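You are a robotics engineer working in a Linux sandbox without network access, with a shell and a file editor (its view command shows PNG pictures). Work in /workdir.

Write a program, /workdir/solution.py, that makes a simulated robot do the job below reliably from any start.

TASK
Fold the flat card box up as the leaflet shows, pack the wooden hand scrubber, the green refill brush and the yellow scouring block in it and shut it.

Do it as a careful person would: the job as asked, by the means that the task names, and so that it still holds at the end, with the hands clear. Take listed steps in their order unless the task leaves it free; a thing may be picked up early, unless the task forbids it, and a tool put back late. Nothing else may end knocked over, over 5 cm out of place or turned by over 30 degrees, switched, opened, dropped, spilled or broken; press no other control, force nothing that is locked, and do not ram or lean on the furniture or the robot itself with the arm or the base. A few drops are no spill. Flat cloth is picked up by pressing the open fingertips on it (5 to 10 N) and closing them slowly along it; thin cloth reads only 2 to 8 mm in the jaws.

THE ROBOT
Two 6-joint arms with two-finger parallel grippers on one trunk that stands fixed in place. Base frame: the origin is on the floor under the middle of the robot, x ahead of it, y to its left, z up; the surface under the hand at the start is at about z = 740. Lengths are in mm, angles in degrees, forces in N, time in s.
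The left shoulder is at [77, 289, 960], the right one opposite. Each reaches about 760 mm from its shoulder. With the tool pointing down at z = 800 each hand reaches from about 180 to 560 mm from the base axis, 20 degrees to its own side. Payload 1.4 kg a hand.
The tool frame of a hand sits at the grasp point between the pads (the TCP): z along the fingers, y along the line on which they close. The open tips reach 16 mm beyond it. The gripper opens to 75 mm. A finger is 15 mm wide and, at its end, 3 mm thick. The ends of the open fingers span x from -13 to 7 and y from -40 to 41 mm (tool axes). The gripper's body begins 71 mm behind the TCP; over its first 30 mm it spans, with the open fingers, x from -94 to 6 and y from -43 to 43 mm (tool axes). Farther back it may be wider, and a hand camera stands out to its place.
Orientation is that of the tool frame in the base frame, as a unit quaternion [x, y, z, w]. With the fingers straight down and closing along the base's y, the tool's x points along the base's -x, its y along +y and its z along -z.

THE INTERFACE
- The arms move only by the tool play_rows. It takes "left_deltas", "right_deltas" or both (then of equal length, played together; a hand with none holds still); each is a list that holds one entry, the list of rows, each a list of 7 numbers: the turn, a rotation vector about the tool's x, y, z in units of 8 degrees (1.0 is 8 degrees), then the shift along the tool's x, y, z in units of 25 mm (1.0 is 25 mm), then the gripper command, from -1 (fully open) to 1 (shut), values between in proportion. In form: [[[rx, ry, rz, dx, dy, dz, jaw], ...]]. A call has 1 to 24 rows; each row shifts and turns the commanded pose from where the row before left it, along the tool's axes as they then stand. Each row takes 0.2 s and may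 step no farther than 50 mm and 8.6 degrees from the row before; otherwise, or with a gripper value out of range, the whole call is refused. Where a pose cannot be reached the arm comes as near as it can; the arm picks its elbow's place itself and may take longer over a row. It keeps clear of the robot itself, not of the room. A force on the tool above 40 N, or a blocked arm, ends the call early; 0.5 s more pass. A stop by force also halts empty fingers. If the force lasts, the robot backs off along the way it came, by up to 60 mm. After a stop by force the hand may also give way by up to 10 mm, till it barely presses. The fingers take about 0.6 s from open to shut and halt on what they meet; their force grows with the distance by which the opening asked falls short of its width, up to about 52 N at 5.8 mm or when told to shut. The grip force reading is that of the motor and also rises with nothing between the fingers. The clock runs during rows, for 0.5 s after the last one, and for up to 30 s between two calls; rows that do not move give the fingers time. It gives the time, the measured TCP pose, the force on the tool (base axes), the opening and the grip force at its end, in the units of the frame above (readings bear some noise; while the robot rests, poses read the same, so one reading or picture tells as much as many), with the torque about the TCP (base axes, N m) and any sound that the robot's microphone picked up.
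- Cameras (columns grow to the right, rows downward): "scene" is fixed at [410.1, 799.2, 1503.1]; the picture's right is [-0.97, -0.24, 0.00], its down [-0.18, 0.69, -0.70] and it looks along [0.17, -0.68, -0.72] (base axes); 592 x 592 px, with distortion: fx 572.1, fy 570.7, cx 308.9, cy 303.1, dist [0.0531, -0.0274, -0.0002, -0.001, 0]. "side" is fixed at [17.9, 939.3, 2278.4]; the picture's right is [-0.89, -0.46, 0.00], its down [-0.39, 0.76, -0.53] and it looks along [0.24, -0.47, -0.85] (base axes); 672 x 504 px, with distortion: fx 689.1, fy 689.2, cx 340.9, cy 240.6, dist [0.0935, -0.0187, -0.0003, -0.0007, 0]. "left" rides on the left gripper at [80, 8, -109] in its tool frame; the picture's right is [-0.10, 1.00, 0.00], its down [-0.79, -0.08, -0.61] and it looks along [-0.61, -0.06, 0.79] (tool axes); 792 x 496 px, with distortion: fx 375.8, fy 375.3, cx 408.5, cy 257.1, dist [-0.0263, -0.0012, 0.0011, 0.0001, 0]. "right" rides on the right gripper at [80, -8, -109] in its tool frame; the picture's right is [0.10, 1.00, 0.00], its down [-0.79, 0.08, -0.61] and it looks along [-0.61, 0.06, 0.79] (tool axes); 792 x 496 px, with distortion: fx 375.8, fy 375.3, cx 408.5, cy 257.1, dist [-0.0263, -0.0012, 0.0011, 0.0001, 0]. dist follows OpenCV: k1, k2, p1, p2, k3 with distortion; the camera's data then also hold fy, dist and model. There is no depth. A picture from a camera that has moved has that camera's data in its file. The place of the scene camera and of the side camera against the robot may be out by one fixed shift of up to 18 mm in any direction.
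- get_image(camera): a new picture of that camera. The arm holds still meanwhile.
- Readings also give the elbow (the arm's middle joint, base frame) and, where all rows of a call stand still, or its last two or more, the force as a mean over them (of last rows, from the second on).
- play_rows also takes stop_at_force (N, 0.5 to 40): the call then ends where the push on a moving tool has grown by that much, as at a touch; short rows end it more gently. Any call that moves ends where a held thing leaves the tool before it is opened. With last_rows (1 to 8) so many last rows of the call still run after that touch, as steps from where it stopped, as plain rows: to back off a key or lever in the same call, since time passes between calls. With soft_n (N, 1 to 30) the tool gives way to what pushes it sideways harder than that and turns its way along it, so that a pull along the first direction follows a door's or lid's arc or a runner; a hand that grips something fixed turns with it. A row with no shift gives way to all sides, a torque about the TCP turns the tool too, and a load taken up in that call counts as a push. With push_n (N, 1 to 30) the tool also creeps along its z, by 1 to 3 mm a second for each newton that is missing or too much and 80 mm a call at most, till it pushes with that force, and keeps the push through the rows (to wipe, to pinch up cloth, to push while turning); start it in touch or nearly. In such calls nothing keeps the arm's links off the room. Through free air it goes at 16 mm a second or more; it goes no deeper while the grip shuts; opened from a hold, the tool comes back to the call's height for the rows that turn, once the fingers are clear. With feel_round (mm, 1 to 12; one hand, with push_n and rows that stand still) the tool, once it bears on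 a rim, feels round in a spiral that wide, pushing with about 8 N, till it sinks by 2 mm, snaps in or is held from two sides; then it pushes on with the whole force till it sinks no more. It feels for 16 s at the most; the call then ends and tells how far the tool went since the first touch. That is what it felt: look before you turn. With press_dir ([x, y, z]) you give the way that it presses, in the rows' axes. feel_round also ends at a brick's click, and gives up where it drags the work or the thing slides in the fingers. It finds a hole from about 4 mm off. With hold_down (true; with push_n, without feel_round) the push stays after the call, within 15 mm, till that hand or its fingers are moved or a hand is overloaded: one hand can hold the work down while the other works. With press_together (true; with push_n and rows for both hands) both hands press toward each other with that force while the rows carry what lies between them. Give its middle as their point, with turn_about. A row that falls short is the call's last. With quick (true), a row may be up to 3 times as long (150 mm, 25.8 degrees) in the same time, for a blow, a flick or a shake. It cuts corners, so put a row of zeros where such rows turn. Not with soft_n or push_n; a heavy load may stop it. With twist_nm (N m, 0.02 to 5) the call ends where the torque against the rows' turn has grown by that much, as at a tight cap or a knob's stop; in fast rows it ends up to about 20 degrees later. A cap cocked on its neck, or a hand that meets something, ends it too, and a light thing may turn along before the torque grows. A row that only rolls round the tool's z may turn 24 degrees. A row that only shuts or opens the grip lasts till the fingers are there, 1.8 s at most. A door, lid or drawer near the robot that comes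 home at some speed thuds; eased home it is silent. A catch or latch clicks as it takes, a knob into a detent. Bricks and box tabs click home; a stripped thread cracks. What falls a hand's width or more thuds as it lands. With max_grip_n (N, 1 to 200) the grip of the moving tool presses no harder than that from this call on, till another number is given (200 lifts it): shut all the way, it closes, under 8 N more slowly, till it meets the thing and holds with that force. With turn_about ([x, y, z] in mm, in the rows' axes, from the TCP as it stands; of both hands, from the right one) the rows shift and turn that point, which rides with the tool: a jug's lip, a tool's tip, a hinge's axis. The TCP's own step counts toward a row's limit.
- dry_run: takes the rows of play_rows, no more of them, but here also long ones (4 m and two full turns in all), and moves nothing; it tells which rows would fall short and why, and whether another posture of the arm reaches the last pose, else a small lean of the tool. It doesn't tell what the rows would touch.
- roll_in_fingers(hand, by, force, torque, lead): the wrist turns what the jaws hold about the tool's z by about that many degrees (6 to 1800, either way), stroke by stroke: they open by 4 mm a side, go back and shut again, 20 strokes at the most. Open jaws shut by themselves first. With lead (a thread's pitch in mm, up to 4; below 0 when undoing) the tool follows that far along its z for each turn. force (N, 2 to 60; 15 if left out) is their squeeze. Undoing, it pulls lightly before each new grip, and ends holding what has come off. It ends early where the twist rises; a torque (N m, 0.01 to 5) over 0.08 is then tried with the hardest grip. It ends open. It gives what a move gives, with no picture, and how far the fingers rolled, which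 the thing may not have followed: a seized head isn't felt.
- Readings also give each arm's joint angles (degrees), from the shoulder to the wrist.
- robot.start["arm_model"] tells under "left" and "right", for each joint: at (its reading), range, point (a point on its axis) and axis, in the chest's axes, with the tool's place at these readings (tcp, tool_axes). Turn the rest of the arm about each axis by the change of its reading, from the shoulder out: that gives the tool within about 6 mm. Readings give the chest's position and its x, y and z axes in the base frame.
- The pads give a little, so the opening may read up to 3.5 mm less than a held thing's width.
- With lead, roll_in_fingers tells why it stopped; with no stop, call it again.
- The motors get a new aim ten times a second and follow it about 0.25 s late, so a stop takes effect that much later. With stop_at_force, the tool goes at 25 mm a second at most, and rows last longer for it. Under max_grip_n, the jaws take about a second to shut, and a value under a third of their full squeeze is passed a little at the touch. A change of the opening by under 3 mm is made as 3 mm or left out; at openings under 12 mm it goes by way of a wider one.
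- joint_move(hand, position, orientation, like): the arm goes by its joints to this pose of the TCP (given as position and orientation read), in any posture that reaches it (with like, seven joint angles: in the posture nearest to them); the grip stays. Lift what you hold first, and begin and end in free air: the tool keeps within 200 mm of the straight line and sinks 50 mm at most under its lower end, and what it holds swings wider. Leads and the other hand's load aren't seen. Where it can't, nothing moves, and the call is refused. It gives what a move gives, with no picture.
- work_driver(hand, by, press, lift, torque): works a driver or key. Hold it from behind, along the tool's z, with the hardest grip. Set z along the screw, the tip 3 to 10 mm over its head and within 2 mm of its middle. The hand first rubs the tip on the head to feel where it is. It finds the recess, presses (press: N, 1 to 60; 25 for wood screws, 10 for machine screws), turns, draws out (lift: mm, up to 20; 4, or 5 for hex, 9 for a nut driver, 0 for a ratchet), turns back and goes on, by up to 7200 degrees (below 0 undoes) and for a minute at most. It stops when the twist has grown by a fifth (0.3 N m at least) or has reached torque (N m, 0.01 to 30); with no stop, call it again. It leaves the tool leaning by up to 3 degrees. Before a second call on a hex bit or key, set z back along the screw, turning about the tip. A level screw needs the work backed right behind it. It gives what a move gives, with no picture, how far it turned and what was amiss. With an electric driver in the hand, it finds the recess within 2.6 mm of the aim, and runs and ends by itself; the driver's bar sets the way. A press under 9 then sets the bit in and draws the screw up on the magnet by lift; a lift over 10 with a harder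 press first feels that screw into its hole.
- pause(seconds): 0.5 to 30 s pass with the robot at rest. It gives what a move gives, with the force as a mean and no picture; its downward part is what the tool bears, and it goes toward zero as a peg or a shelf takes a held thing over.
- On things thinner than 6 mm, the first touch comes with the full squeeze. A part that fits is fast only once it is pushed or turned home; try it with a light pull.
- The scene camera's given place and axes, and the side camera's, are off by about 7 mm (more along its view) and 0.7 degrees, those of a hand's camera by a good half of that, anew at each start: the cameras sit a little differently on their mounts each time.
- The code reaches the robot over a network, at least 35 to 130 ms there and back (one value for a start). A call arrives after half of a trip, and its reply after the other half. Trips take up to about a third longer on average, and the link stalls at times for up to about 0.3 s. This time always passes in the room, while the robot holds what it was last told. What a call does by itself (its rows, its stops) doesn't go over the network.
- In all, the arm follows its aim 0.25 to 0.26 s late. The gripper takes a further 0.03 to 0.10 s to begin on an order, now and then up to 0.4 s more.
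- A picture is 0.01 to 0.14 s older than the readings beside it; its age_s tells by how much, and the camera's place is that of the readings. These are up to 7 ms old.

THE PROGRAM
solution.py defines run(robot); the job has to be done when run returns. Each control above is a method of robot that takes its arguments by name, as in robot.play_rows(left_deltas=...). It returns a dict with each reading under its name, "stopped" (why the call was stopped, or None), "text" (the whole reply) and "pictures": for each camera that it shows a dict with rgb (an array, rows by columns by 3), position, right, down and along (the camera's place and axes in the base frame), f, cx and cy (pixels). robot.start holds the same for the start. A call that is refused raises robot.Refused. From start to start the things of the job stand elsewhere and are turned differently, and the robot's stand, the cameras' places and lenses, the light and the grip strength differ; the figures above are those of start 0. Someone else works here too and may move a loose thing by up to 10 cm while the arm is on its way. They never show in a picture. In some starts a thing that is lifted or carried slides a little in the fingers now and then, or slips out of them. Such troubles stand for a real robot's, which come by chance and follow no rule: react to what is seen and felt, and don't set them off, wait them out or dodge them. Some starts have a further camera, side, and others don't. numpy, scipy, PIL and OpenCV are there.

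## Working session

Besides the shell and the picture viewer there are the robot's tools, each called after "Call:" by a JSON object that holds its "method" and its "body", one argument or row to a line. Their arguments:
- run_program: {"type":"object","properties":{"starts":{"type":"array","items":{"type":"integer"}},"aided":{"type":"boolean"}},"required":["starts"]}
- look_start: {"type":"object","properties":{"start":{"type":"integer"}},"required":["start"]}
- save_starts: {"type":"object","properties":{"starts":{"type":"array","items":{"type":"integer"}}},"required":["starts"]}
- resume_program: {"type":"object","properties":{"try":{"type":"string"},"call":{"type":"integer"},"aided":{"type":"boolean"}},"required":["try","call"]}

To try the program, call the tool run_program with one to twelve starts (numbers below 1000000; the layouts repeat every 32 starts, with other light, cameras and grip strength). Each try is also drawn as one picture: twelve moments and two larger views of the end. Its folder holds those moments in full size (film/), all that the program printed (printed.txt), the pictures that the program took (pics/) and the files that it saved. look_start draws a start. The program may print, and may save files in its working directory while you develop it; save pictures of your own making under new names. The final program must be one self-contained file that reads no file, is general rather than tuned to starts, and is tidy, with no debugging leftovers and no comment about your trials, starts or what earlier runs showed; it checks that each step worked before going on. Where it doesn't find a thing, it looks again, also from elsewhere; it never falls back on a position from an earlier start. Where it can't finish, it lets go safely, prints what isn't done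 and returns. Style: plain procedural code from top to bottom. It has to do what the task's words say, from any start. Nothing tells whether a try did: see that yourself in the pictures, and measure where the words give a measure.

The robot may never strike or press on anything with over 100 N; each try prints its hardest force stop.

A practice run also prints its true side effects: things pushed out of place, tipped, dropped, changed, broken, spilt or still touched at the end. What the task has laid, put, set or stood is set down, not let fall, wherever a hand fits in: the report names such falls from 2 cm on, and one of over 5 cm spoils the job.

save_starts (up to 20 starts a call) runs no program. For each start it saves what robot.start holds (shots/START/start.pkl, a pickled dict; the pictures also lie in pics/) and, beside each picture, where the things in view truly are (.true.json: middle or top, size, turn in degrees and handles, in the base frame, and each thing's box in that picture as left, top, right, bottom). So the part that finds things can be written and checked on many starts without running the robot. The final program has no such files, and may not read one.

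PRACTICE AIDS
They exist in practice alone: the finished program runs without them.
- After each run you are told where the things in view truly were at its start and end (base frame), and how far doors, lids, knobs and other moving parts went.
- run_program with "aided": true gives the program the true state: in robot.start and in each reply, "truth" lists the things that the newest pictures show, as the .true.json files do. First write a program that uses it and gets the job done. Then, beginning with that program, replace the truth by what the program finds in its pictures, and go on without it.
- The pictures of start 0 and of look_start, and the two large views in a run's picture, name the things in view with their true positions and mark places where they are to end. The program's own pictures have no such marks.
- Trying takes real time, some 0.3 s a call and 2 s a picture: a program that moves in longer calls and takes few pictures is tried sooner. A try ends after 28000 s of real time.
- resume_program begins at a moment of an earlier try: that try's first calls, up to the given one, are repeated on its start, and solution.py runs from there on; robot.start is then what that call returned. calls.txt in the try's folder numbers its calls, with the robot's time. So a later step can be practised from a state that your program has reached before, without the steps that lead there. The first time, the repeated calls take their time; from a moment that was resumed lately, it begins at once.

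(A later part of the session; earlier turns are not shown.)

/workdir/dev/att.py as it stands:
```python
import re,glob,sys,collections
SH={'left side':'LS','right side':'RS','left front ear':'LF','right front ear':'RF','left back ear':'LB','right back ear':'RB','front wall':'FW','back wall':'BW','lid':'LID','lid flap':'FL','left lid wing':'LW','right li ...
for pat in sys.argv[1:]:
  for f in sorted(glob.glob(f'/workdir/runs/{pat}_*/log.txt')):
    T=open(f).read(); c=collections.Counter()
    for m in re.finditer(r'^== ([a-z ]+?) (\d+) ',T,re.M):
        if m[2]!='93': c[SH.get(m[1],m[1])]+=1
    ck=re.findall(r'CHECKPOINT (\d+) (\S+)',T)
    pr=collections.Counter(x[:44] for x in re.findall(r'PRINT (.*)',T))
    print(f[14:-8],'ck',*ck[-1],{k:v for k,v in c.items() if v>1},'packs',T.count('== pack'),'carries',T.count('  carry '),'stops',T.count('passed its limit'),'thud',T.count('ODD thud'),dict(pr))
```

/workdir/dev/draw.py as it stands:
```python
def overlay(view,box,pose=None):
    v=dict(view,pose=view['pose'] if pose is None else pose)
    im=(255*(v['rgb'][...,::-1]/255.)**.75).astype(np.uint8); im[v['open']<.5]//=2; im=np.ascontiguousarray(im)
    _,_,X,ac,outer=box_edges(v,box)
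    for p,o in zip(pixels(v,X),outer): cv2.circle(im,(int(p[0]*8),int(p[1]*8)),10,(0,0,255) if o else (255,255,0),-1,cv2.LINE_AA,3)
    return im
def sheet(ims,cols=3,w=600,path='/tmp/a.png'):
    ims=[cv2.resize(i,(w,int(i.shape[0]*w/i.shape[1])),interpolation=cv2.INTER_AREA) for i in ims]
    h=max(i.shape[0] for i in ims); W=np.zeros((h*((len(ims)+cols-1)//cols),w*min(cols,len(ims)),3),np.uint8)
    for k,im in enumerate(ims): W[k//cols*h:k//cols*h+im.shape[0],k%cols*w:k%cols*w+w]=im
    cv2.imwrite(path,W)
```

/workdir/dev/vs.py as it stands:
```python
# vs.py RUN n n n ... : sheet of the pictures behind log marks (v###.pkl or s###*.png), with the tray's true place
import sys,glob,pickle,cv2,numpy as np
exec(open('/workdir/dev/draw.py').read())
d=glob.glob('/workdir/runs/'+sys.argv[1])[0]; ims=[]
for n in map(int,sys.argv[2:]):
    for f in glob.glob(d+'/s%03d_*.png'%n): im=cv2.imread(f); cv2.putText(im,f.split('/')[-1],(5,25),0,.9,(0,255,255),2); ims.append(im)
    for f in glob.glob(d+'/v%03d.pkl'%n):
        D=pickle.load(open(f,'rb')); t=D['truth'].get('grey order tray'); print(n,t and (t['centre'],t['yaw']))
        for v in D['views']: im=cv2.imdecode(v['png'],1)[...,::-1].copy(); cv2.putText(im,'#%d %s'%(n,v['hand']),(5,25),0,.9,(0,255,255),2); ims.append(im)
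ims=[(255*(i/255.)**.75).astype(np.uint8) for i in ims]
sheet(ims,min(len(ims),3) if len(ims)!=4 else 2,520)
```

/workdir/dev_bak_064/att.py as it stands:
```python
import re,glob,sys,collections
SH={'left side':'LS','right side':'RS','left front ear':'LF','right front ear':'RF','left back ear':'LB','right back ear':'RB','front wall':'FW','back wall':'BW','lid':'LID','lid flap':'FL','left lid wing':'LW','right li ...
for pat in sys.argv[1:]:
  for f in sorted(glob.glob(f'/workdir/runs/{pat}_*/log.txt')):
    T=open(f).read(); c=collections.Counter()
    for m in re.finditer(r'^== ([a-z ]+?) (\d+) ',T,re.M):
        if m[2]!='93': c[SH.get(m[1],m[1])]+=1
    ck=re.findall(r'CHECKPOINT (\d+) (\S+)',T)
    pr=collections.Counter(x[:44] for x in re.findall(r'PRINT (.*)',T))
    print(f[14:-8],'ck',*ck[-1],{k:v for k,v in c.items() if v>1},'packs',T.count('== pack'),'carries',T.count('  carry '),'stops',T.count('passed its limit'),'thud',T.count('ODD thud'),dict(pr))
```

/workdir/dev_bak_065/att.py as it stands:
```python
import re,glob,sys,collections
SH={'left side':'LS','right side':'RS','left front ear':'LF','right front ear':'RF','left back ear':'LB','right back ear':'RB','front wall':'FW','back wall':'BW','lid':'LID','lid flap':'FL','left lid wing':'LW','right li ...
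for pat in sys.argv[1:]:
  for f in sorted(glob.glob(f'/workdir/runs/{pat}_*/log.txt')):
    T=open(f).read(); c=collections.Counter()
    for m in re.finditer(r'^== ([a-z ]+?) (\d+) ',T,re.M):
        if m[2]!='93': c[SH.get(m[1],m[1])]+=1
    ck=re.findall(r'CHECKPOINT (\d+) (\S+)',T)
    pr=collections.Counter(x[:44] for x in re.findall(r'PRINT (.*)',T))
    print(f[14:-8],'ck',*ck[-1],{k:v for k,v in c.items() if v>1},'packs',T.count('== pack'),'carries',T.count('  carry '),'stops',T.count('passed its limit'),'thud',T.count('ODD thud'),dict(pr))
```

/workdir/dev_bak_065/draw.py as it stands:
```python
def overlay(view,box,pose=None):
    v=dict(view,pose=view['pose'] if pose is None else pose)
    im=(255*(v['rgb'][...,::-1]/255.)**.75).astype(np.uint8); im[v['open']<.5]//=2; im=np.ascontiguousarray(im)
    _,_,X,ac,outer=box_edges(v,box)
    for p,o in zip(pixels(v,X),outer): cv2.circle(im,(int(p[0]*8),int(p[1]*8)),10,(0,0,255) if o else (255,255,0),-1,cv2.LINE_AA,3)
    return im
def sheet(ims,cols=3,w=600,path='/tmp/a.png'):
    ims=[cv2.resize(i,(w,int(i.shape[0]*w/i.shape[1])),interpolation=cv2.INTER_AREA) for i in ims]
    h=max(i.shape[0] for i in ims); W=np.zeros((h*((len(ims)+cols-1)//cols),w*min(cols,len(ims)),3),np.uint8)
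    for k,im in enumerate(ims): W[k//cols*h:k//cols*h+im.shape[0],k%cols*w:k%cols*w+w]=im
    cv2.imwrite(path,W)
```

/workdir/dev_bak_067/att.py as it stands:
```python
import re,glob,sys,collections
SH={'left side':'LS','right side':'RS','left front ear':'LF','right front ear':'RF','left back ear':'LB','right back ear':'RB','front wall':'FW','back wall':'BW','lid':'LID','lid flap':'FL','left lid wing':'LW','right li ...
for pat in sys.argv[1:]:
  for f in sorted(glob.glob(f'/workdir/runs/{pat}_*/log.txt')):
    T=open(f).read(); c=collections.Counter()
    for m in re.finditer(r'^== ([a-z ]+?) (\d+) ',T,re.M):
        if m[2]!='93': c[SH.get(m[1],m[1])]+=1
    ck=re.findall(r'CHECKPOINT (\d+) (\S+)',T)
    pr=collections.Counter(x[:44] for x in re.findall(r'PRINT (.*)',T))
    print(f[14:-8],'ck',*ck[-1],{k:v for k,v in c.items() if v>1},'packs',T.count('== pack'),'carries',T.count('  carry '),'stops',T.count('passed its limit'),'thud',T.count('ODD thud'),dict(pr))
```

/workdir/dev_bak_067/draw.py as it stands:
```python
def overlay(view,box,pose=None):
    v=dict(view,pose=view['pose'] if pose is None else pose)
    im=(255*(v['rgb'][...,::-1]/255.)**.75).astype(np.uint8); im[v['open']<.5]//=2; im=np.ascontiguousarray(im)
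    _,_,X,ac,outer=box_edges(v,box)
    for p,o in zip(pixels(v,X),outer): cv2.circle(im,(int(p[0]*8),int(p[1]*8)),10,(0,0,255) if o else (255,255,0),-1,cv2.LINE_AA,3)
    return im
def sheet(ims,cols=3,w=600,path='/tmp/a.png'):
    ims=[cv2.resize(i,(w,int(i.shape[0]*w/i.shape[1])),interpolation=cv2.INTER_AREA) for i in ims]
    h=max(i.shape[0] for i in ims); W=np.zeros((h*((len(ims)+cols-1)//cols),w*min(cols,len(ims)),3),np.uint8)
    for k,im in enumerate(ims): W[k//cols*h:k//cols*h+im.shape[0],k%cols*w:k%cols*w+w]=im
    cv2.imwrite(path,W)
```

```bash
cd /workdir; python3 dev/att.py 067
```

```text
067_start130 ck 10 1766.2 {'RF': 2, 'RW': 3} packs 3 carries 5 stops 0 thud 0 {'the right hand is far off its path': 1, 'the box has moved': 1}
067_start131 ck 3 688.9 {'FW': 10} packs 0 carries 6 stops 3 thud 0 {'the left arm was held up': 2, 'the right arm was held up': 1, 'the front wall could not be folded. Not done': 1}
067_start132 ck 10 1775.7 {'FW': 2} packs 3 carries 7 stops 0 thud 0 {'the right hand is far off its path': 1}
067_start133 ck 10 1820.5 {'LB': 2} packs 4 carries 7 stops 0 thud 0 {'the wooden hand scrubber is not to be seen a': 1}
067_start134 ck 8 1400.3 {'LS': 2} packs 11 carries 5 stops 0 thud 0 {'the right hand is far off its path': 1, 'the wooden hand scrubber is not to be seen a': 1, 'the wooden hand scrubber is no longer where ': 1, 'the wooden hand scrubber was not found': 9, 'no hand can take the wooden hand scrubber in': 4, 'the wooden hand scrubber is not between the ': 2, 'the box has moved': 1, 'the wooden hand scrubber could not be packed': 1}
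067_start135 ck 10 1645.7 {} packs 4 carries 6 stops 0 thud 0 {'the green refill brush is not to be seen at ': 1}
067_start136 ck 10 1869.3 {'RS': 2, 'FW': 2} packs 3 carries 7 stops 0 thud 0 {'the right hand is far off its path': 1}
067_start137 ck 10 2019.5 {'FW': 2, 'RW': 3} packs 3 carries 9 stops 0 thud 0 {'the inner wall is not between the fingers': 1, 'the right hand is far off its path': 1}
067_start142 ck 10 1721.2 {} packs 3 carries 7 stops 0 thud 0 {}
067_start145 ck 10 2373.6 {'LS': 2, 'RS': 2, 'FW': 2} packs 4 carries 11 stops 0 thud 0 {}
067_start151 ck 10 1881.5 {'FW': 2, 'BW': 2} packs 4 carries 5 stops 0 thud 0 {'the inner wall is not between the fingers': 1, 'the wooden hand scrubber is not to be seen a': 1}
067_start160 ck 10 1749.7 {'RF': 2} packs 3 carries 6 stops 0 thud 0 {'the right hand is far off its path': 1}
```

```bash
cd /workdir; awk '/CHECKPOINT 8/{p=1} p' runs/067_start134/log.txt | cut -c1-260 | head -90; echo ======; awk '/CHECKPOINT 8/{p=1} p' runs/067_start132/log.txt | cut -c1-260 | head -90
```

```text
CHECKPOINT 8 1400.3 real 1972 cpu 86 ['231744', '210108']
spot yellow scouring block 0 0
spot yellow scouring block 0.98 [ 407.5 -282.9]
== pack yellow scouring block right [-11.9   0.1  21.1  -5.3   0. ] -0.02
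  glance at yellow scouring block 0.97 [5.7 2. ] -0.06449204426323145
  grazing 0.81 [5.7 2.  0. ]
    down -3.0 gap 71.4 tip [  72.4 -389.2    2.1] F [ 0. -1.  7.]
    grip 44.4 tip [  72.4 -389.1    2.3] F [-1. -1.  7.]
  #52 glance right 55/60 at 388 115 -6 err [ 4.3 -4.2  0.6]
    down 2.3 gap 44.4 tip [-40.9  11.2   6.5] F [0. 1. 6.]
    packed 0.98 [-0.1  3.2] tip [-40.7   8.8  72. ] F [-0. -1. -2.]
spot green refill brush 0 0
spot green refill brush 0.92 [ 493.1 -299.6]
== pack green refill brush right [-23.1  -1.2 -66.9  68.4   0.1] -0.1
  glance at green refill brush 0.92 [-0.7  3.9] 5.771353099296518
  grazing 0.70 [-0.4  3.8  0. ]
    down -3.6 gap 74.9 tip [ 147.7 -397.3    3.2] F [-1.  1.  6.]
    grip 47.2 tip [ 149.7 -396.5    3.3] F [-3. -1.  4.]
  #53 glance right 32/40 at 388 115 -7 err [ 4.2 -4.3 -0.4]
    down 1.4 gap 47.2 tip [25.5 34.7  7.3] F [-2. -5.  6.]
    packed 0.94 [3.6 5.3] tip [27.4 32.6 72.4] F [ 0. -1. -2.]
spot wooden hand scrubber 0 0
spot wooden hand scrubber 0.71 [ 572.5 -323.9]
spot wooden hand scrubber 0.93 [ 571.5 -327.5]
== pack wooden hand scrubber right [-16.6   0.7  80.9 -62.   -0. ] -0.05
  glance at wooden hand scrubber 0.95 [ 5.8 10.3] 0.4262597154020272
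  grazing 0.79 [ 5.8 10.3  0. ]
    down -1.7 gap 58.1 tip [ 243.2 -405.     4.2] F [5. 0. 6.]
    grip 31.1 tip [ 242.4 -405.     4. ] F [-5.  0.  3.]
  #54 glance right 49/59 at 386 113 -6 err [ 1.6 -5.7  0.2]
    down 1.2 gap 31.1 tip [ 31.6 -18.6   6.1] F [-3. -3.  4.]
    packed 0.93 [13.2 -2.4] tip [ 32.5 -21.7  72. ] F [-1. -1. -2.]
PRINT the wooden hand scrubber is not to be seen at its place
  #55 look 0.95 at 391 112 -7 err [ 6.5 -6.5 -0.2] LS=90 RS=90 LF=85(90) RF=86 LB=84 RB=91 FW=90 WT=84(80) IW=96(99) BW=40 LID=27 FL=44 LW=92(94) RW=90
spot wooden hand scrubber 0 0
spot wooden hand scrubber 0.63 [464.   67.9]
spot wooden hand scrubber 0.87 [737.9 337.4]
== pack wooden hand scrubber left [-45.   -7.   29.7  60.2  -0.5] -0.76
  glance at wooden hand scrubber 0.6 [-17.  23.] 15.799931612669852
  grazing 0.36 [-16.9  23.1   0. ]
PRINT the wooden hand scrubber is no longer where it was
  #56 look 0.94 at 381 116 -3 err [ 5.  -4.2  0.1] LS=90 RS=90 LF=85(90) RF=86(90) LB=84 RB=91 FW=90 WT=84(80) IW=96(99) BW=40 LID=28 FL=44 LW=94 RW=91
spot wooden hand scrubber 0 0
spot wooden hand scrubber 0.74 [734.7 304.7]
spot wooden hand scrubber 0.78 [744.2 294.2]
spot wooden hand scrubber 0.8 [725.2 319.6]
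spot wooden hand scrubber 0.6 [ 143.9 -251. ]
spot wooden hand scrubber 0.75 [456.1  87.1]
spot wooden hand scrubber 0.69 [742.6 310.7]
spot wooden hand scrubber 0.67 [725.2 320.2]
spot wooden hand scrubber 0.65 [262.6 107.1]
spot wooden hand scrubber 0.73 [213.5 232.7]
spot wooden hand scrubber 0.71 [472.8  81.4]
PRINT the wooden hand scrubber was not found
  #57 look 0.95 at 382 116 -3 err [ 5.8 -3.6  0.1] LS=90 RS=90 LF=85(90) RF=86 LB=84 RB=91 FW=90 WT=84(80) IW=96(99) BW=41 LID=26 FL=44 LW=93 RW=89(92)
spot wooden hand scrubber 0 0
spot wooden hand scrubber 0.72 [742.3 287.2]
spot wooden hand scrubber 0.77 [740.  306.1]
spot wooden hand scrubber 0.75 [443.1  20.8]
spot wooden hand scrubber 0.78 [749.7 269.2]
spot wooden hand scrubber 0.6 [ 139.3 -240.5]
spot wooden hand scrubber 0.64 [555.1 337. ]
spot wooden hand scrubber 0.6 [462.9 178.8]
spot wooden hand scrubber 0.6 [474.9 268.9]
spot wooden hand scrubber 0.66 [304.5 183.4]
spot wooden hand scrubber 0.66 [473.3  80.9]
PRINT the wooden hand scrubber was not found
  #58 look 0.95 at 382 114 -3 err [ 5.8 -5.7 -0.2] LS=90 RS=90 LF=85(90) RF=86 LB=84 RB=91 FW=90 WT=84(80) IW=96(99) BW=39 LID=28 FL=44 LW=92 RW=90
spot wooden hand scrubber 0 0
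spot wooden hand scrubber 0.61 [742.3 313.8]
spot wooden hand scrubber 0.75 [745.2 302.5]
spot wooden hand scrubber 0.66 [443.9  21.5]
spot wooden hand scrubber 0.67 [628.2 408.1]
spot wooden hand scrubber 0.73 [631.2 419.5]
spot wooden hand scrubber 0.6 [ 137.3 -254.4]
spot wooden hand scrubber 0.79 [410.3  21.7]
spot wooden hand scrubber 0.6 [450.9  27.1]
spot wooden hand scrubber 0.64 [262.1 108. ]
spot wooden hand scrubber 0.64 [472.4  81.8]
PRINT the wooden hand scrubber was not found
  #59 look 0.96 at 382 115 -3 err [ 5.8 -4.6 -0.1] LS=90 RS=90 LF=85(90) RF=86(90) LB=84 RB=91 FW=90 WT=84(80) IW=96(99) BW=40 LID=27 FL=45 LW=92(94) RW=91
spot wooden hand scrubber 0 0
spot wooden hand scrubber 0.66 [743.3 308.5]
spot wooden hand scrubber 0.81 [744.4 296.4]
== pack wooden hand scrubber left [ -45.    12.   -96.9 -114.6    0.3] -23.44
PRINT no hand can take the wooden hand scrubber into the box
  #60 look 0.94 at 382 113 -3 err [ 5.8 -6.3 -0. ] LS=90 RS=90 LF=85(90) RF=86(90) LB=84 RB=91 FW=90 WT=84(80) IW=96(99) BW=40 LID=27 FL=44 LW=91(94) RW=90
spot wooden hand scrubber 0 0
spot wooden hand scrubber 0.46 [750.9 290.6]
spot wooden hand scrubber 0.82 [747.9 297.8]
======
CHECKPOINT 8 1518.6 real 2132 cpu 117 ['260244', '235372']
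spot yellow scouring block 0 0
spot yellow scouring block 0.95 [ 395.7 -197.7]
== pack yellow scouring block right [-11.1  -0.   -2.   51.9  -0. ] -0.02
  glance at yellow scouring block 0.95 [1.8 4.9] 1.555488262558003
  grazing 0.83 [1.8 4.9 0. ]
    down -5.3 gap 71.0 tip [  48.2 -305.9   -0.3] F [-1.  0.  7.]
    grip 44.6 tip [  47.4 -306.5   -0.2] F [-1.  0.  8.]
  #56 glance right 51/59 at 385 117 -6 err [2.8 0.2 0.7]
    down -1.1 gap 44.6 tip [-43.6   9.1   2.9] F [-0.  0.  6.]
    packed 0.98 [0.7 2.4] tip [-40.1   9.1  68.4] F [ 2.  2. -3.]
spot green refill brush 0 0
spot green refill brush 0.91 [ 453.7 -133.4]
== pack green refill brush right [-21.9   0.3  86.   57.   -0. ] -0.08
  glance at green refill brush 0.9 [3.5 0.6] 118.44437659825749
  grazing 0.70 [3.2 0.3 0. ]
    down -4.8 gap 74.9 tip [  95.6 -241.1    1.3] F [-1. -1.  5.]
    grip 46.9 tip [  97.9 -241.4    1.1] F [ 1. -1.  6.]
  #57 glance right 38/50 at 386 118 -7 err [ 3.4  1.  -0.3]
    down -1.7 gap 46.9 tip [24.9 33.   3.5] F [-3. -4.  4.]
    packed 0.87 [4.6 3.3] tip [27.2 32.9 72.6] F [ 1.  0. -2.]
spot wooden hand scrubber 0 0
spot wooden hand scrubber 0.94 [515.  -69.6]
== pack wooden hand scrubber right [-14.    1.1  48.   -9.6  -0.1] -0.04
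  glance at wooden hand scrubber 0.9 [0.1 4.2] 0.5982397415463402
  grazing 0.79 [0.1 4.2 0. ]
    down -3.9 gap 57.8 tip [ 148.8 -163.     1.9] F [-1. -1.  4.]
    grip 31.4 tip [ 148.2 -164.4    1.7] F [-5. -3.  4.]
  #58 glance right 38/54 at 384 117 -7 err [ 1.4  0.5 -0.1]
    down -2.1 gap 31.4 tip [ 29.6 -19.5   2.7] F [2. 2. 6.]
    packed 0.92 [ 7.  -1.6] tip [ 30.6 -21.3  70.8] F [-1. -2. -3.]
CHECKPOINT 9 1656.7 real 2302 cpu 123 ['260244', '235612']
== lid 0 left [-6.8  0.2  0.3] [  0.    0.1   0.1 -29.8] -0.49
  #59 glance right 60/65 at 383 119 -7 err [ 1.1  2.3 -0.5]
    holds tip [ -2.2 -90.8  -0.4] F [-3. -4. 20.]
  #60 glance left 44/69 at 384 117 -7 err [ 0.9 -0.  -0.6]
 [k0.3 0.0N] [k0.7 0.0N] [k1.0 0.0N] [k1.3 0.1N] [k1.7 0.7N] [k2.0 1.3N]    lid tip [-0.9 31.3 81.4] F [ 2. -0.  3.]
    k2.25 0.4N back [ 0.  -1.  -0.9] tip [ -0.5 -79.1 109.5] F [4. 1. 0.]
    k2.50 1.6N back [ 0.  -1.9 -0.6] tip [ -0.7 -76.1 105.7] F [-2. -5.  2.]
    k2.75 1.8N back [ 0.  -1.9 -0.5] tip [ -0.6 -72.9 101.3] F [4. 2. 2.]
    k3.00 2.0N back [-0.  -1.8 -0.4] tip [ -0.6 -69.9  97.5] F [4. 1. 1.]
    k3.25 2.9N back [-0.  -2.5 -0.4] tip [ -0.6 -66.6  93.1] F [-4. -7.  2.]
    k3.50 3.6N back [-0.  -3.2 -0.5] tip [ -0.8 -63.6  90.6] F [-2. -9.  2.]
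    k3.75 3.9N back [-0.  -3.5 -0.5] tip [ -0.6 -58.8  89.2] F [-3. -7. -1.]
    k4.00 3.9N back [-0.  -3.5 -0.5] tip [ -0.9 -55.3  87. ] F [-2. -6. -0.]
    k4.25 3.5N back [-0.1 -3.1 -0.6] tip [  0.1 -56.6  82.3] F [ 2. -1. -0.]
    k4.50 3.2N back [-0.1 -2.5 -0.9] tip [  0.4 -59.6  74.6] F [ 3.  0. -1.]
    k4.75 2.8N back [-0.1 -2.  -1.4] tip [  1.3 -61.1  68.1] F [ 2.  0. -1.]
    k5.00 2.6N back [-0.1 -1.5 -1.8] tip [  0.5 -62.7  60.1] F [ 3.  0. -1.]
 [k5.4 3.4N] [k5.6 2.4N] [k5.8 1.8N] [k6.0 1.9N]    lid tip [-0.2 26.4 56.6] F [1. 0. 3.]
  #61 look 0.95 at 385 113 -7 err [ 3.5  1.1 -0.8] LS=90 RS=90 LF=82(90) RF=88 LB=90 RB=90 FW=90 WT=84(80) IW=96(99) BW=87 LID=92 FL=68(88) LW=94 RW=92
CHECKPOINT 10 1775.7 real 2513 cpu 128 ['260244', '235612']
```

View /workdir/runs/067_start132/film.png

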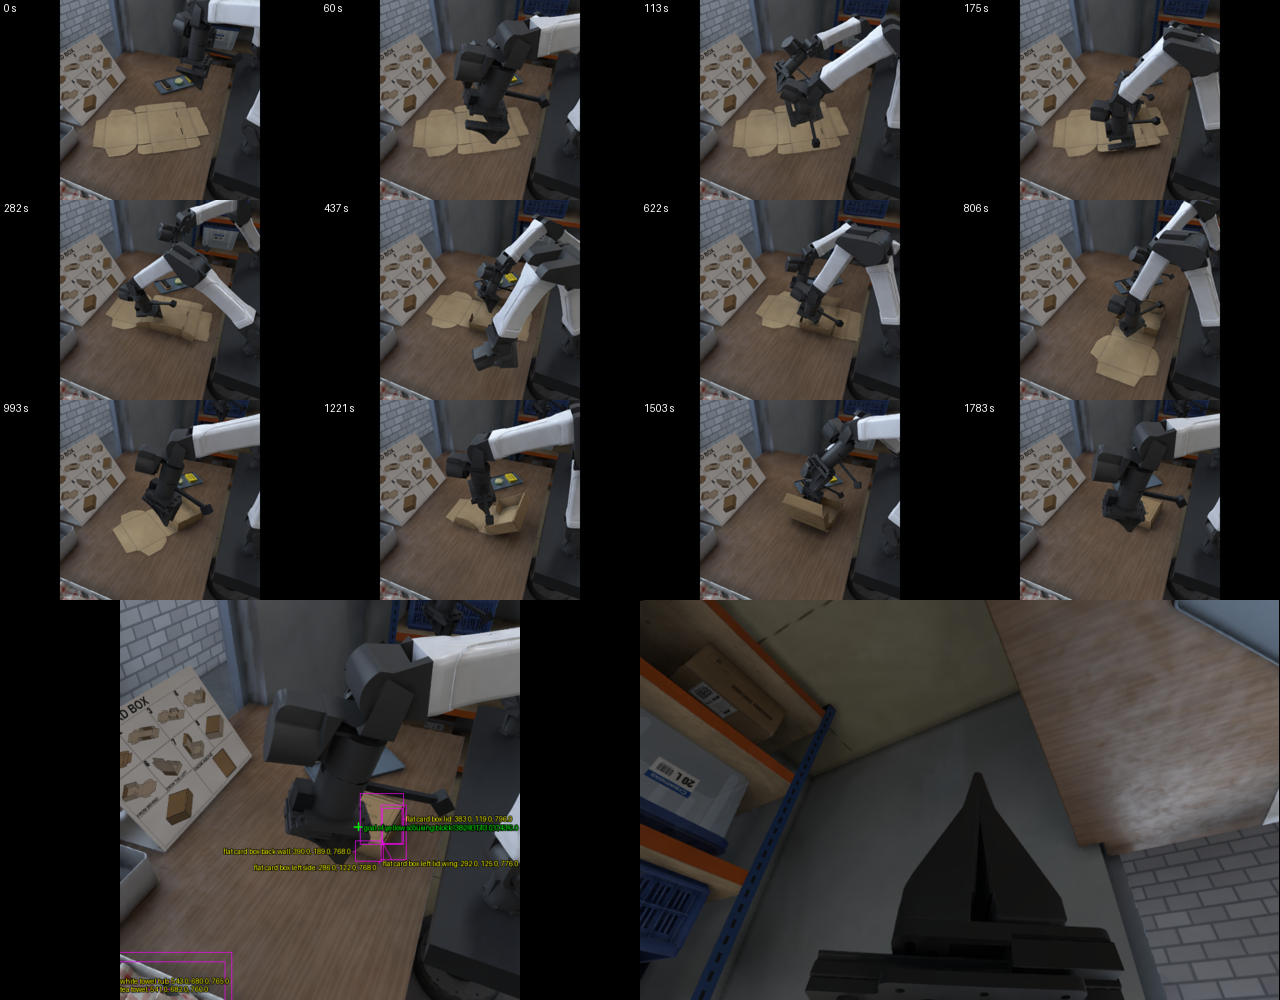

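```bash
cd /workdir; cat dev/i_items.py; ls runs/067_start132 | head -100 | tr '\n' ' '; ls runs/067_start134/pics | wc -l; cat vs.py dev/sh.py dev/y2.py
```

```text
# ---------------------------------------------------------------- finding the things to pack

def prism(length, width, bottom, top):
    """The corners of a block, or points round a disc where length and width are the same."""
    a = np.arange(0, 360, 20)
    plan = vec(cosd(a), sind(a)) if length == width else np.array([(1, 1), (1, -1), (-1, -1), (-1, 1)])
    return np.vstack([np.c_[plan * [length / 2, width / 2], np.full(len(plan), z)] for z in (bottom, top)])


ITEMS = {  # length, width, place and turn in the box
    'yellow scouring block': (75, 45, (-41, 10), 90),
    'green refill brush': (48, 48, (26, 33), 0),
    'wooden hand scrubber': (80, 32, (32, -20), 0)}
NEAR = 220  # how far from where it was last known a thing may have got


def bays(marks):
    """What the hulls of the large marked regions hold besides them."""
    hulls = np.zeros(marks.shape, np.uint8)
    for outline in cv2.findContours(np.uint8(marks), cv2.RETR_EXTERNAL, cv2.CHAIN_APPROX_SIMPLE)[0]:
        if cv2.contourArea(outline) > 4000:
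            cv2.fillConvexPoly(hulls, cv2.convexHull(outline), 1)
    return .9 * hulls * ~marks


def looks(view, name):
    """How far each pixel stands out as a thing does, the shape of that part, and how far off to look for it. Two
    things are yellow-green. The scrubber's bristles are dark on the tray and grey on card, and all of it is a gap in
    the tray's grey; after a fall it may show its pale back instead."""
    shown = view['open'] > .99

    def above(image):
        return (image - np.median(image[shown])) * shown

    def lighter(image):
        image = np.where(shown, image, np.median(image[shown]))
        return (image - cv2.medianBlur((image * 45).astype(np.uint8), 151) / 45) * shown

    green, bristles = above(view['tone']) / .15, prism(70, 24, 14, 20)
    if 'scrubber' not in name:
        yield green, prism(*ITEMS[name][:2], 0, 20), np.inf
        return
    yield -lighter(view['light']) / .4, bristles, np.inf
    if name in S:
        grey = -above(view['warm'] + view['tone']) / .13
        yield grey, bristles, NEAR
        yield bays(grey > .65) * shown * (green < .65), prism(78, 30, 0, 19), 25
    if name in S['fallen']:
        yield lighter(view['light'] + view['warm']) / .2 * (green < .65), prism(77, 29, 16, 19), NEAR


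def patches(view, name, within):
    """The shape looked for, and the pixels and the middle of each patch of about that size; patches are parted at
    their necks."""
    places = GRID[(norm(GRID - [430, 0, TABLE]) < 470) & (GRID[..., 0] < 760)]
    at, scale = pixels(view, places + 16 * UP), view['f'] / (view['pose'][2, 3] - TABLE)
    for contrast, corners, reach in looks(view, name):
        for level, neck in ((.65, 3 * scale), (.65, 10 * scale), (1, 3 * scale), (1.4, 3 * scale)):
            marks = np.uint8(binary_fill_holes(contrast > level))
            apart, labels = cv2.distanceTransformWithLabels(np.uint8(cv2.distanceTransform(marks, cv2.DIST_L2, 5) < neck), cv2.DIST_L2, 5)
            labels *= marks * (apart < 1.3 * neck)
            on_table = map_coordinates(labels, [at[..., 1], at[..., 0]], order=0)
            areas = np.bincount(on_table) * 25 / np.ptp(corners[:, :2], axis=0).prod()
            for label in np.flatnonzero((areas > .45) & (areas < 2.4)):
                middle = places[on_table == label].mean(0)
                if name not in S or norm((middle - S[name][:3, 3])[:2]) < min(reach, within):
                    yield corners, *np.nonzero(labels == label), middle


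def spot_item(view, name, within=np.inf):
    """How well the best patch of a view, or of those within this distance of where the thing was, has the thing's
    shape, and the thing's pose there."""
    best = 0, None
    for corners, rows, columns, (x, y, _) in patches(view, name, within):
        origin = np.array([columns.min(), rows.min()]) - 30
        patch = np.zeros((np.ptp(rows) + 60, np.ptp(columns) + 60), np.uint8)
        patch[rows - origin[1], columns - origin[0]] = 1

        def poses(P):
            return shift(vec(P[..., 0], P[..., 1], TABLE + 4)) @ rz(P[..., 2])

        def overlap(outline):
            hull = cv2.convexHull(((outline - origin) * 16).astype(np.int32))
            drawn = cv2.fillConvexPoly(0 * patch, hull, 1, shift=4)
            return np.count_nonzero(drawn & patch) / np.count_nonzero(drawn | patch)

        P, share = search(lambda P: np.array([overlap(outline) for outline in pixels(view, apply(poses(P), corners))]),
                          (x - 8, y - 8, -100), (x + 8, y + 8, 100))
        whole = sample(view['open'], pixels(view, apply(poses(P), corners * 1.1))).min() > .99
        best = max(best, (share if whole else min(share, .6), poses(P)), key=first)
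    return best


def find_item(name, views=()):
    """Finds a thing in these views, or else in new ones: of whatever looked like it, and of more and more of the
    table. One that has fallen may lie askew, so the likeliest patch near by will do. Gives the new views."""
    around = prism(130, 120, 0, 20)
    places = [(S[name][:3, 3] + around, (-15, 10, 0, 290))] if name in S else []
    places += [((440, -170, TABLE), (-15, 10, roll, 440)) for roll in (0, 70)]
    places += [((x, y, TABLE), (-15, 15, roll, 400)) for x, y, roll in ((580, -150, 0), (300, -200, -50), (430, 150, 0))]
    new, seen, likeliest = [], [], (.62, None)
    while True:
        share, pose = max((spot_item(view, name) for view in new[-1:] or views), key=first, default=(0, None))
        debug('spot', name, round(share, 2), share and pose[:2, 3])
        if share > .8:
            break
        if share and name in S['fallen'] and norm((pose - S[name])[:3, 3]) < NEAR:
            likeliest = max(likeliest, (share, pose), key=first)
        if share > .45 and len(seen) < 4 and all(norm(pose[:3, 3] - place) > 30 for place in seen):
            seen.append(pose[:3, 3])
            places.insert(0, (seen[-1] + around, (-15, 10, 0, 330)))
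        if not places:
            pose = likeliest[1]
            break
        travel('right', viewpoint('right', *places.pop(0), other_arm('right')), 0)
        new.append(take_view('right'))
    if pose is None:
        raise Setback(f'the {name} was not found')
    S[name] = pose
    return new
calls.txt ck_0.pkl ck_1.pkl ck_10.pkl ck_2.pkl ck_3.pkl ck_4.pkl ck_5.pkl ck_6.pkl ck_7.pkl ck_8.pkl ck_9.pkl film film.png log.txt pics printed.txt solution.py v001.pkl v002.pkl v003.pkl v004.pkl v005.pkl v006.pkl v007.pkl v008.pkl v009.pkl v010.pkl v011.pkl v012.pkl v013.pkl v014.pkl v015.pkl v016.pkl v017.pkl v018.pkl v019.pkl v020.pkl v021.pkl v022.pkl v023.pkl v024.pkl v025.pkl v026.pkl v027.pkl v028.pkl v029.pkl v030.pkl v031.pkl v032.pkl v033.pkl v034.pkl v035.pkl v036.pkl v037.pkl v038.pkl v039.pkl v040.pkl v041.pkl v042.pkl v043.pkl v044.pkl v045.pkl v046.pkl v047.pkl v048.pkl v049.pkl v050.pkl v051.pkl v052.pkl v053.pkl v054.pkl v055.pkl v056.pkl v057.pkl v058.pkl v059.pkl v060.pkl v061.pkl 522
import sys,cv2,numpy as np
exec(open('/workdir/dev/draw.py').read())
ims=[]
for f in sys.argv[1:]:
    im=cv2.imread(f); cv2.putText(im,f.split('/')[-1],(5,25),0,.9,(0,255,255),2); ims.append((255*(im/255.)**.75).astype(np.uint8))
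sheet(ims,min(len(ims),3) if len(ims)!=4 else 2,520)
exec(open('/workdir/dev/ds.py').read())
import sys
for n in sys.argv[2:]:
    V,now,d=load('/workdir/runs/%s/v%03d.pkl'%(sys.argv[1],int(n)))
    print(n,[(k.split()[-1],apply(inv(blank_pose()),t['centre']).round(0),round(t['yaw']-S['box']['yaw']),t['size']) for k,t in d['truth'].items() if k in ITEMS])cat: vs.py: No such file or directory
```

```bash
cd /workdir; ls runs/067_start134/pics | grep png | sed -n '88,112p' | tr '\n' ' '; grep -n "get_image" runs/067_start134/calls.txt | awk -F: '{print $2}' | sed -n '88,110p' | cut -c1-100; for r in runs/06[3457]_start*; do grep -B4 "packed" $r/log.txt | grep -E "packed" | tail -3 | cut -c1-32 | tr '\n' ' '; echo $r; done | tail -30
```

```text
1154_left.png 1155_right.png 1157_right.png 1159_right.png 115_right.png 1164_left.png 1165_right.png 1168_right.png 1170_right.png 1172_right.png 1174_right.png 1176_right.png 1178_right.png 117_left.png 1180_right.png 1182_right.png 1184_right.png 1186_right.png 1191_left.png 1192_right.png 1194_right.png 1196_right.png 1198_right.png 1200_right.png 1202_right.png 804 1397.9 s get_image
805 1398.0 s get_image
808 1405.4 s get_image
811 1414.1 s get_image
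824 1437.4 s get_image
834 1451.2 s get_image
836 1456.1 s get_image
838 1459.8 s get_image
850 1482.0 s get_image
860 1496.0 s get_image
862 1501.3 s get_image
864 1504.0 s get_image
867 1511.4 s get_image
880 1535.0 s get_image
890 1549.0 s get_image
897 1562.4 s get_image
898 1562.5 s get_image
900 1567.5 s get_image
902 1570.4 s get_image
906 1582.4 s get_image
913 1597.9 s get_image
914 1598.0 s get_image
916 1604.5 s get_image
    packed 0.92 tip [25.1 32.2 6     packed 0.92 tip [ 32.1 -21.8     packed 0.98 tip [-41.7   5.9 runs/064_start26
    packed 0.98 tip [-40.7   6.6     packed 0.92 tip [26.4 31.1 7     packed 0.93 tip [ 28.3 -17.3 runs/064_start27
runs/064_start4
    packed 0.96 tip [-43.4   4.8     packed 0.94 tip [23.8 33.7 7     packed 0.00 tip [ 29.4 -22.4 runs/064_start49
    packed 0.98 tip [-40.8   7.2     packed 0.94 tip [27.5 30.4 6     packed 0.93 tip [ 34.3 -23.1 runs/064_start63
    packed 0.98 tip [-40.7   7.      packed 0.91 tip [24.2 34.2 7     packed 0.94 tip [ 31.  -18.9 runs/064_start67
    packed 0.98 tip [-41.3   7.3     packed 0.90 tip [26.4 30.5 6     packed 0.92 tip [ 31.6 -23.3 runs/065_start100
    packed 0.93 tip [25.  30.4 7     packed 0.00 tip [ 26. -22.       packed 0.98 tip [-42.3   6.5 runs/065_start101
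    packed 0.98 tip [-37.9  10.5     packed 0.91 tip [23.7 30.8 6     packed 0.95 tip [ 31.8 -22.6 runs/065_start110
    packed 0.98 tip [-42.8   8.9     packed 0.87 tip [26.5 30.  6     packed 0.93 tip [ 28.9 -23.7 runs/065_start112
    packed 0.96 tip [-42.9  10.8     packed 0.91 tip [25.8 32.9 7     packed 0.93 tip [ 28.9 -19.4 runs/065_start113
    packed 0.98 tip [-42.9   6.9     packed 0.94 tip [24.8 27.7 6     packed 0.94 tip [ 28.1 -22.6 runs/065_start116
    packed 0.98 tip [-41.1   5.      packed 0.91 tip [22.7 28.  6     packed 0.93 tip [ 27.8 -24.5 runs/065_start118
runs/065_start119
    packed 0.98 tip [-41.7   6.4     packed 0.92 tip [25.6 28.1 7     packed 0.91 tip [ 35.4 -22.4 runs/065_start120
    packed 0.98 tip [-39.5   6.3     packed 0.92 tip [25.2 32.2 7     packed 0.94 tip [ 31.7 -23.6 runs/065_start127
runs/065_start128
    packed 0.98 tip [-40.7   9.1     packed 0.93 tip [25.  31.2 6     packed 0.93 tip [ 30.3 -22.6 runs/065_start129
    packed 0.98 [1.1 4.9] tip [-     packed 0.92 [2.3 4.4] tip [2     packed 0.93 [ 5.7 -1.6] tip  runs/067_start130
runs/067_start131
    packed 0.98 [0.7 2.4] tip [-     packed 0.87 [4.6 3.3] tip [2     packed 0.92 [ 7.  -1.6] tip  runs/067_start132
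    packed 0.98 [-2.3 -1.4] tip      packed 0.90 [4.7 6.9] tip [2     packed 0.91 [14.8 -4. ] tip  runs/067_start133
    packed 0.94 [3.6 5.3] tip [2     packed 0.93 [13.2 -2.4] tip  PRINT the wooden hand scrubber c runs/067_start134
    packed 0.98 [-0.2  4.1] tip      packed 0.95 [8.6 8.4] tip [2     packed 0.95 [ 9.7 -1.8] tip  runs/067_start135
    packed 0.96 [-1.7  0.9] tip      packed 0.93 [-1.2 -2.1] tip      packed 0.93 [5.4 0.8] tip [  runs/067_start136
    packed 0.97 [-2.3  5.2] tip      packed 0.91 [-0.7  2.8] tip      packed 0.93 [ 4.  -3.6] tip  runs/067_start137
    packed 0.96 [-0.4 -4.8] tip      packed 0.93 [5.3 1.2] tip [2     packed 0.94 [ 7.3 -3.5] tip  runs/067_start142
    packed 0.96 [-1.8  4.4] tip      packed 0.93 [-5.8 -1.3] tip      packed 0.93 [9.5 0.5] tip [  runs/067_start145
    packed 0.98 [ 1.3 -1.7] tip      packed 0.93 [2.4 5.4] tip [2     packed 0.92 [15.1 -0.5] tip  runs/067_start151
    packed 0.98 [0.2 0.1] tip [-     packed 0.92 [3.2 7.4] tip [2     packed 0.96 [ 4.9 -1.7] tip  runs/067_start160
```

```bash
cd /workdir; python3 dev/sh.py runs/067_start134/pics/{890_right,900_right,902_right,916_right}.png; sed -n '/^def survey/,$p' dev/h_start.py
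```

```text
def survey(views):
    """Maps the table's near edge and how far each place is from anything but bare table."""
    blank = footprint(S['box'])
    near = distance_transform_edt(~blank) * 5
    tints = []
    for view in views:
        at, eye = pixels(view, GRID), view['pose'][:3, 3]
        warm = sample(view['warm'], at)
        shown = (sample(view['open'], at) > .99) & (sample(view['light'], at) > 3.5) & (norm(GRID - eye) < 2.7 * (eye[2] - TABLE))
        ring = shown & (near > 15) & (near < 90) & (GRID[..., 0] > 330)
        if ring.sum() > 100:
            tints.append(np.ma.array(warm - np.percentile(warm[ring], 70), mask=~shown))
    tint = np.ma.median(np.ma.array(tints), 0)
    wood = np.ma.masked_where((near < 15) | (np.abs(GRID[..., 1] - 75) > 400), tint > -.07)
    rows = binary_opening(wood.filled(False).sum(1) > np.maximum(.4 * wood.count(1), 15), iterations=2)
    S['edge'] = GRID[rows.argmax(), 0, 0]
    free = (near < 6) | (GRID[..., 0] < S['edge'] + 15)
    bare = binary_opening(binary_closing((np.abs(tint + .02) < .1).filled(False) | free), iterations=6) | free
    low = np.min([norm(GRID - S[name][:3, 3]) for name in ITEMS], 0) < 140
    S['clutter'] = [(height, np.maximum(distance_transform_edt(free) * 5 - 5, 0)) for height, free in ((26, bare), (60, bare | low))]
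    debug('edge', S['edge'])


def start_up(robot):
    S.update(robot=robot, attempt=0, clicks=0, clutter=[], edge=0, loose=set(), unsure=[], doubted=0, seated=False,
             vacant=[], fallen={}, packed=False)
    for h in HANDS:
        S[h] = dict(cal=np.zeros(12), load=np.zeros(6), gap=75)
    read(robot.start)
    pictures = robot.start['pictures']
    for h in HANDS:
        S[h].update(command=S[h]['q'], mount=inv(read_pose(h)) @ camera_pose(pictures[h]))
    views = [make_view(pictures[camera], camera_pose(pictures[camera])) for camera in ('scene', 'left')]
    for _ in range(3):
        S['box'], found = find_blank(views)
        debug('blank', found, [round(S['box'][key]) for key in PLACE])
        views = found > 120 and calibrate()
        if views:
            break
        for h in HANDS:
            travel(h, viewpoint(h, (430, 100 * SIDE[h], TABLE), (-10, 25, 0, 380), other_arm(h)))
        scene = take_picture('scene')
        views = [make_view(scene, camera_pose(scene)), take_view('left'), take_view('right')]
    else:
        raise Setback('the flat box was not found')
    new = []
    for name in ITEMS:
        new += find_item(name, new)
    for h, y in (('right', -120), ('left', 250)):
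        park(OTHER[h])
        travel(h, viewpoint(h, vec([200, 200, 400, 400], y + np.array([-130, 130, -130, 130]), TABLE), (0, 10, 0, 380)), 0)
        new.append(take_view(h))
    scene = take_picture('scene')
    survey(views + new + [make_view(scene, camera_pose(scene))])[ WARN:0@0.007] global loadsave.cpp:275 findDecoder imread_('runs/067_start134/pics/890_right.png'): can't open/read file: check file path/integrity
Traceback (most recent call last):
  File "/workdir/dev/sh.py", line 5, in <module>
    im=cv2.imread(f); cv2.putText(im,f.split('/')[-1],(5,25),0,.9,(0,255,255),2); ims.append((255*(im/255.)**.75).astype(np.uint8))
                                                                                                   ~~^~~~~
TypeError: unsupported operand type(s) for /: 'NoneType' and 'float'
```

View /tmp/a.png

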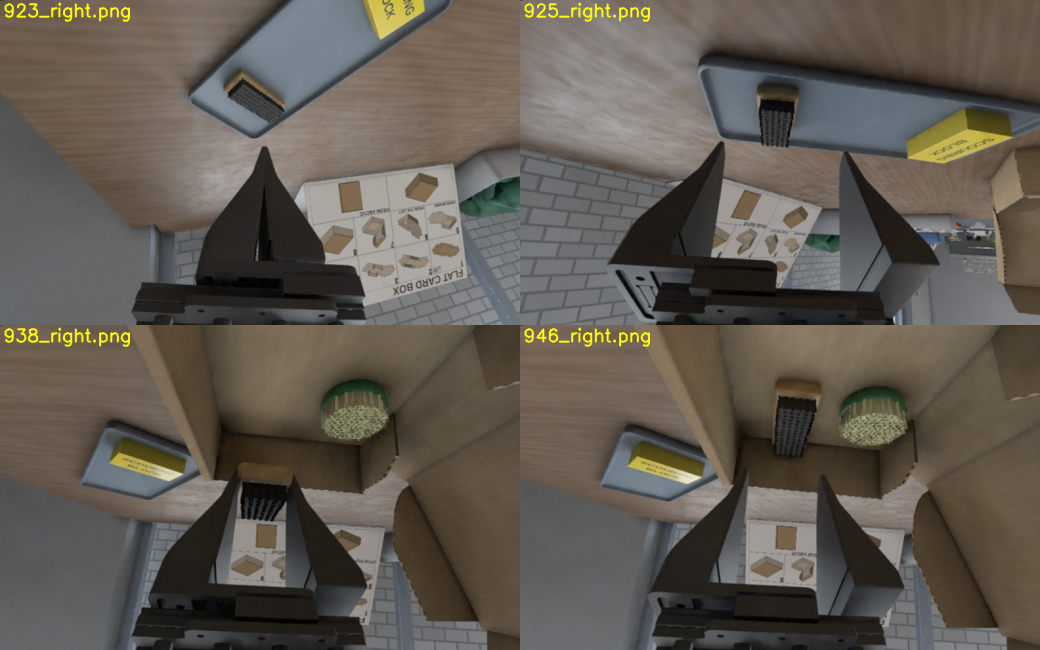

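```bash
cd /workdir; ls runs/067_start134/pics | grep png | sort -n | awk -F_ '$1>875 && $1<935' | tr '\n' ' '; python3 dev/sh.py $(ls runs/067_start134/pics | grep png | sort -n | awk -F_ '$1>885 && $1<920 {print "runs/067_start134/pics/"$0}' | grep right | head -6)
```

```text
887_right.png 897_right.png 899_right.png 901_right.png 913_right.png 923_right.png 925_right.png 927_right.png 930_right.png 
```

View /tmp/a.png

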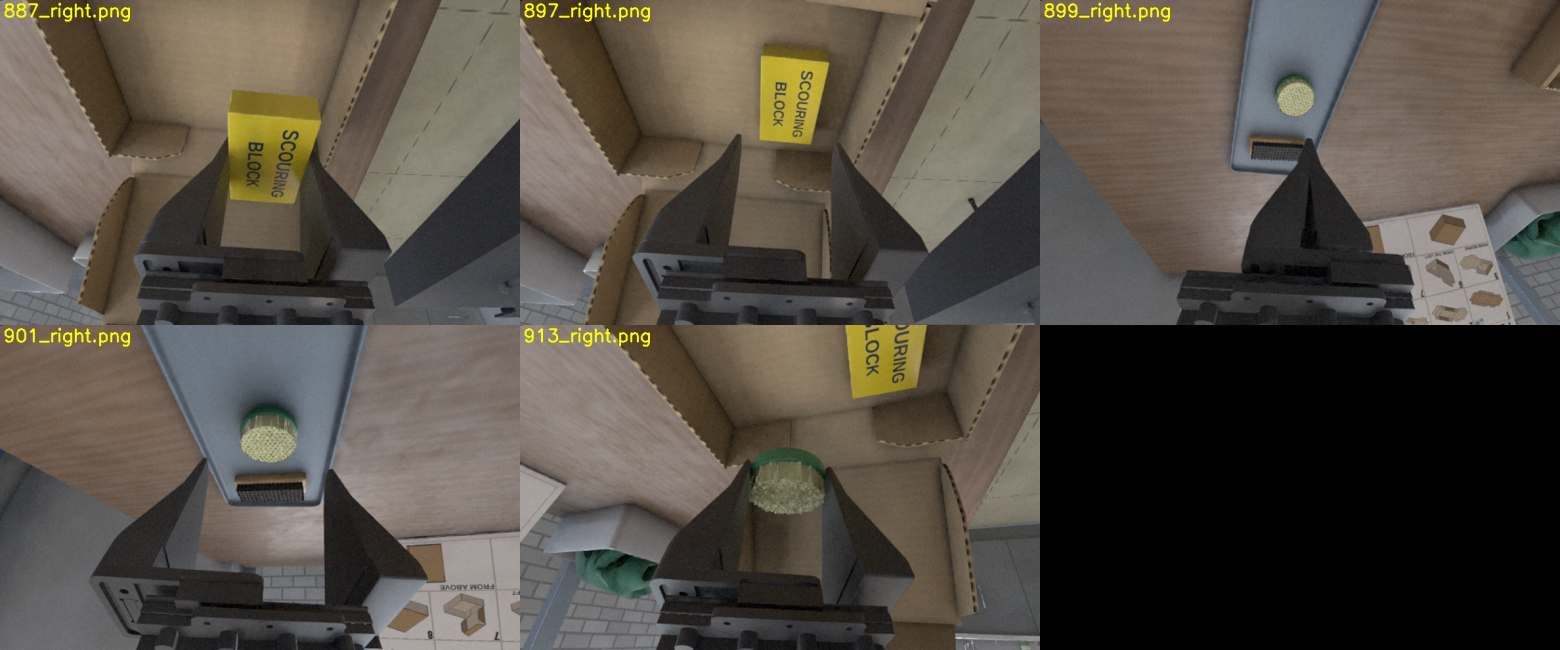

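```bash
cd /workdir; python3 dev/sh.py $(ls runs/067_start134/pics | grep png | sort -n | awk -F_ '$1>940 && $1<990 {print "runs/067_start134/pics/"$0}' | head -6)
```

```text
(no output)
```

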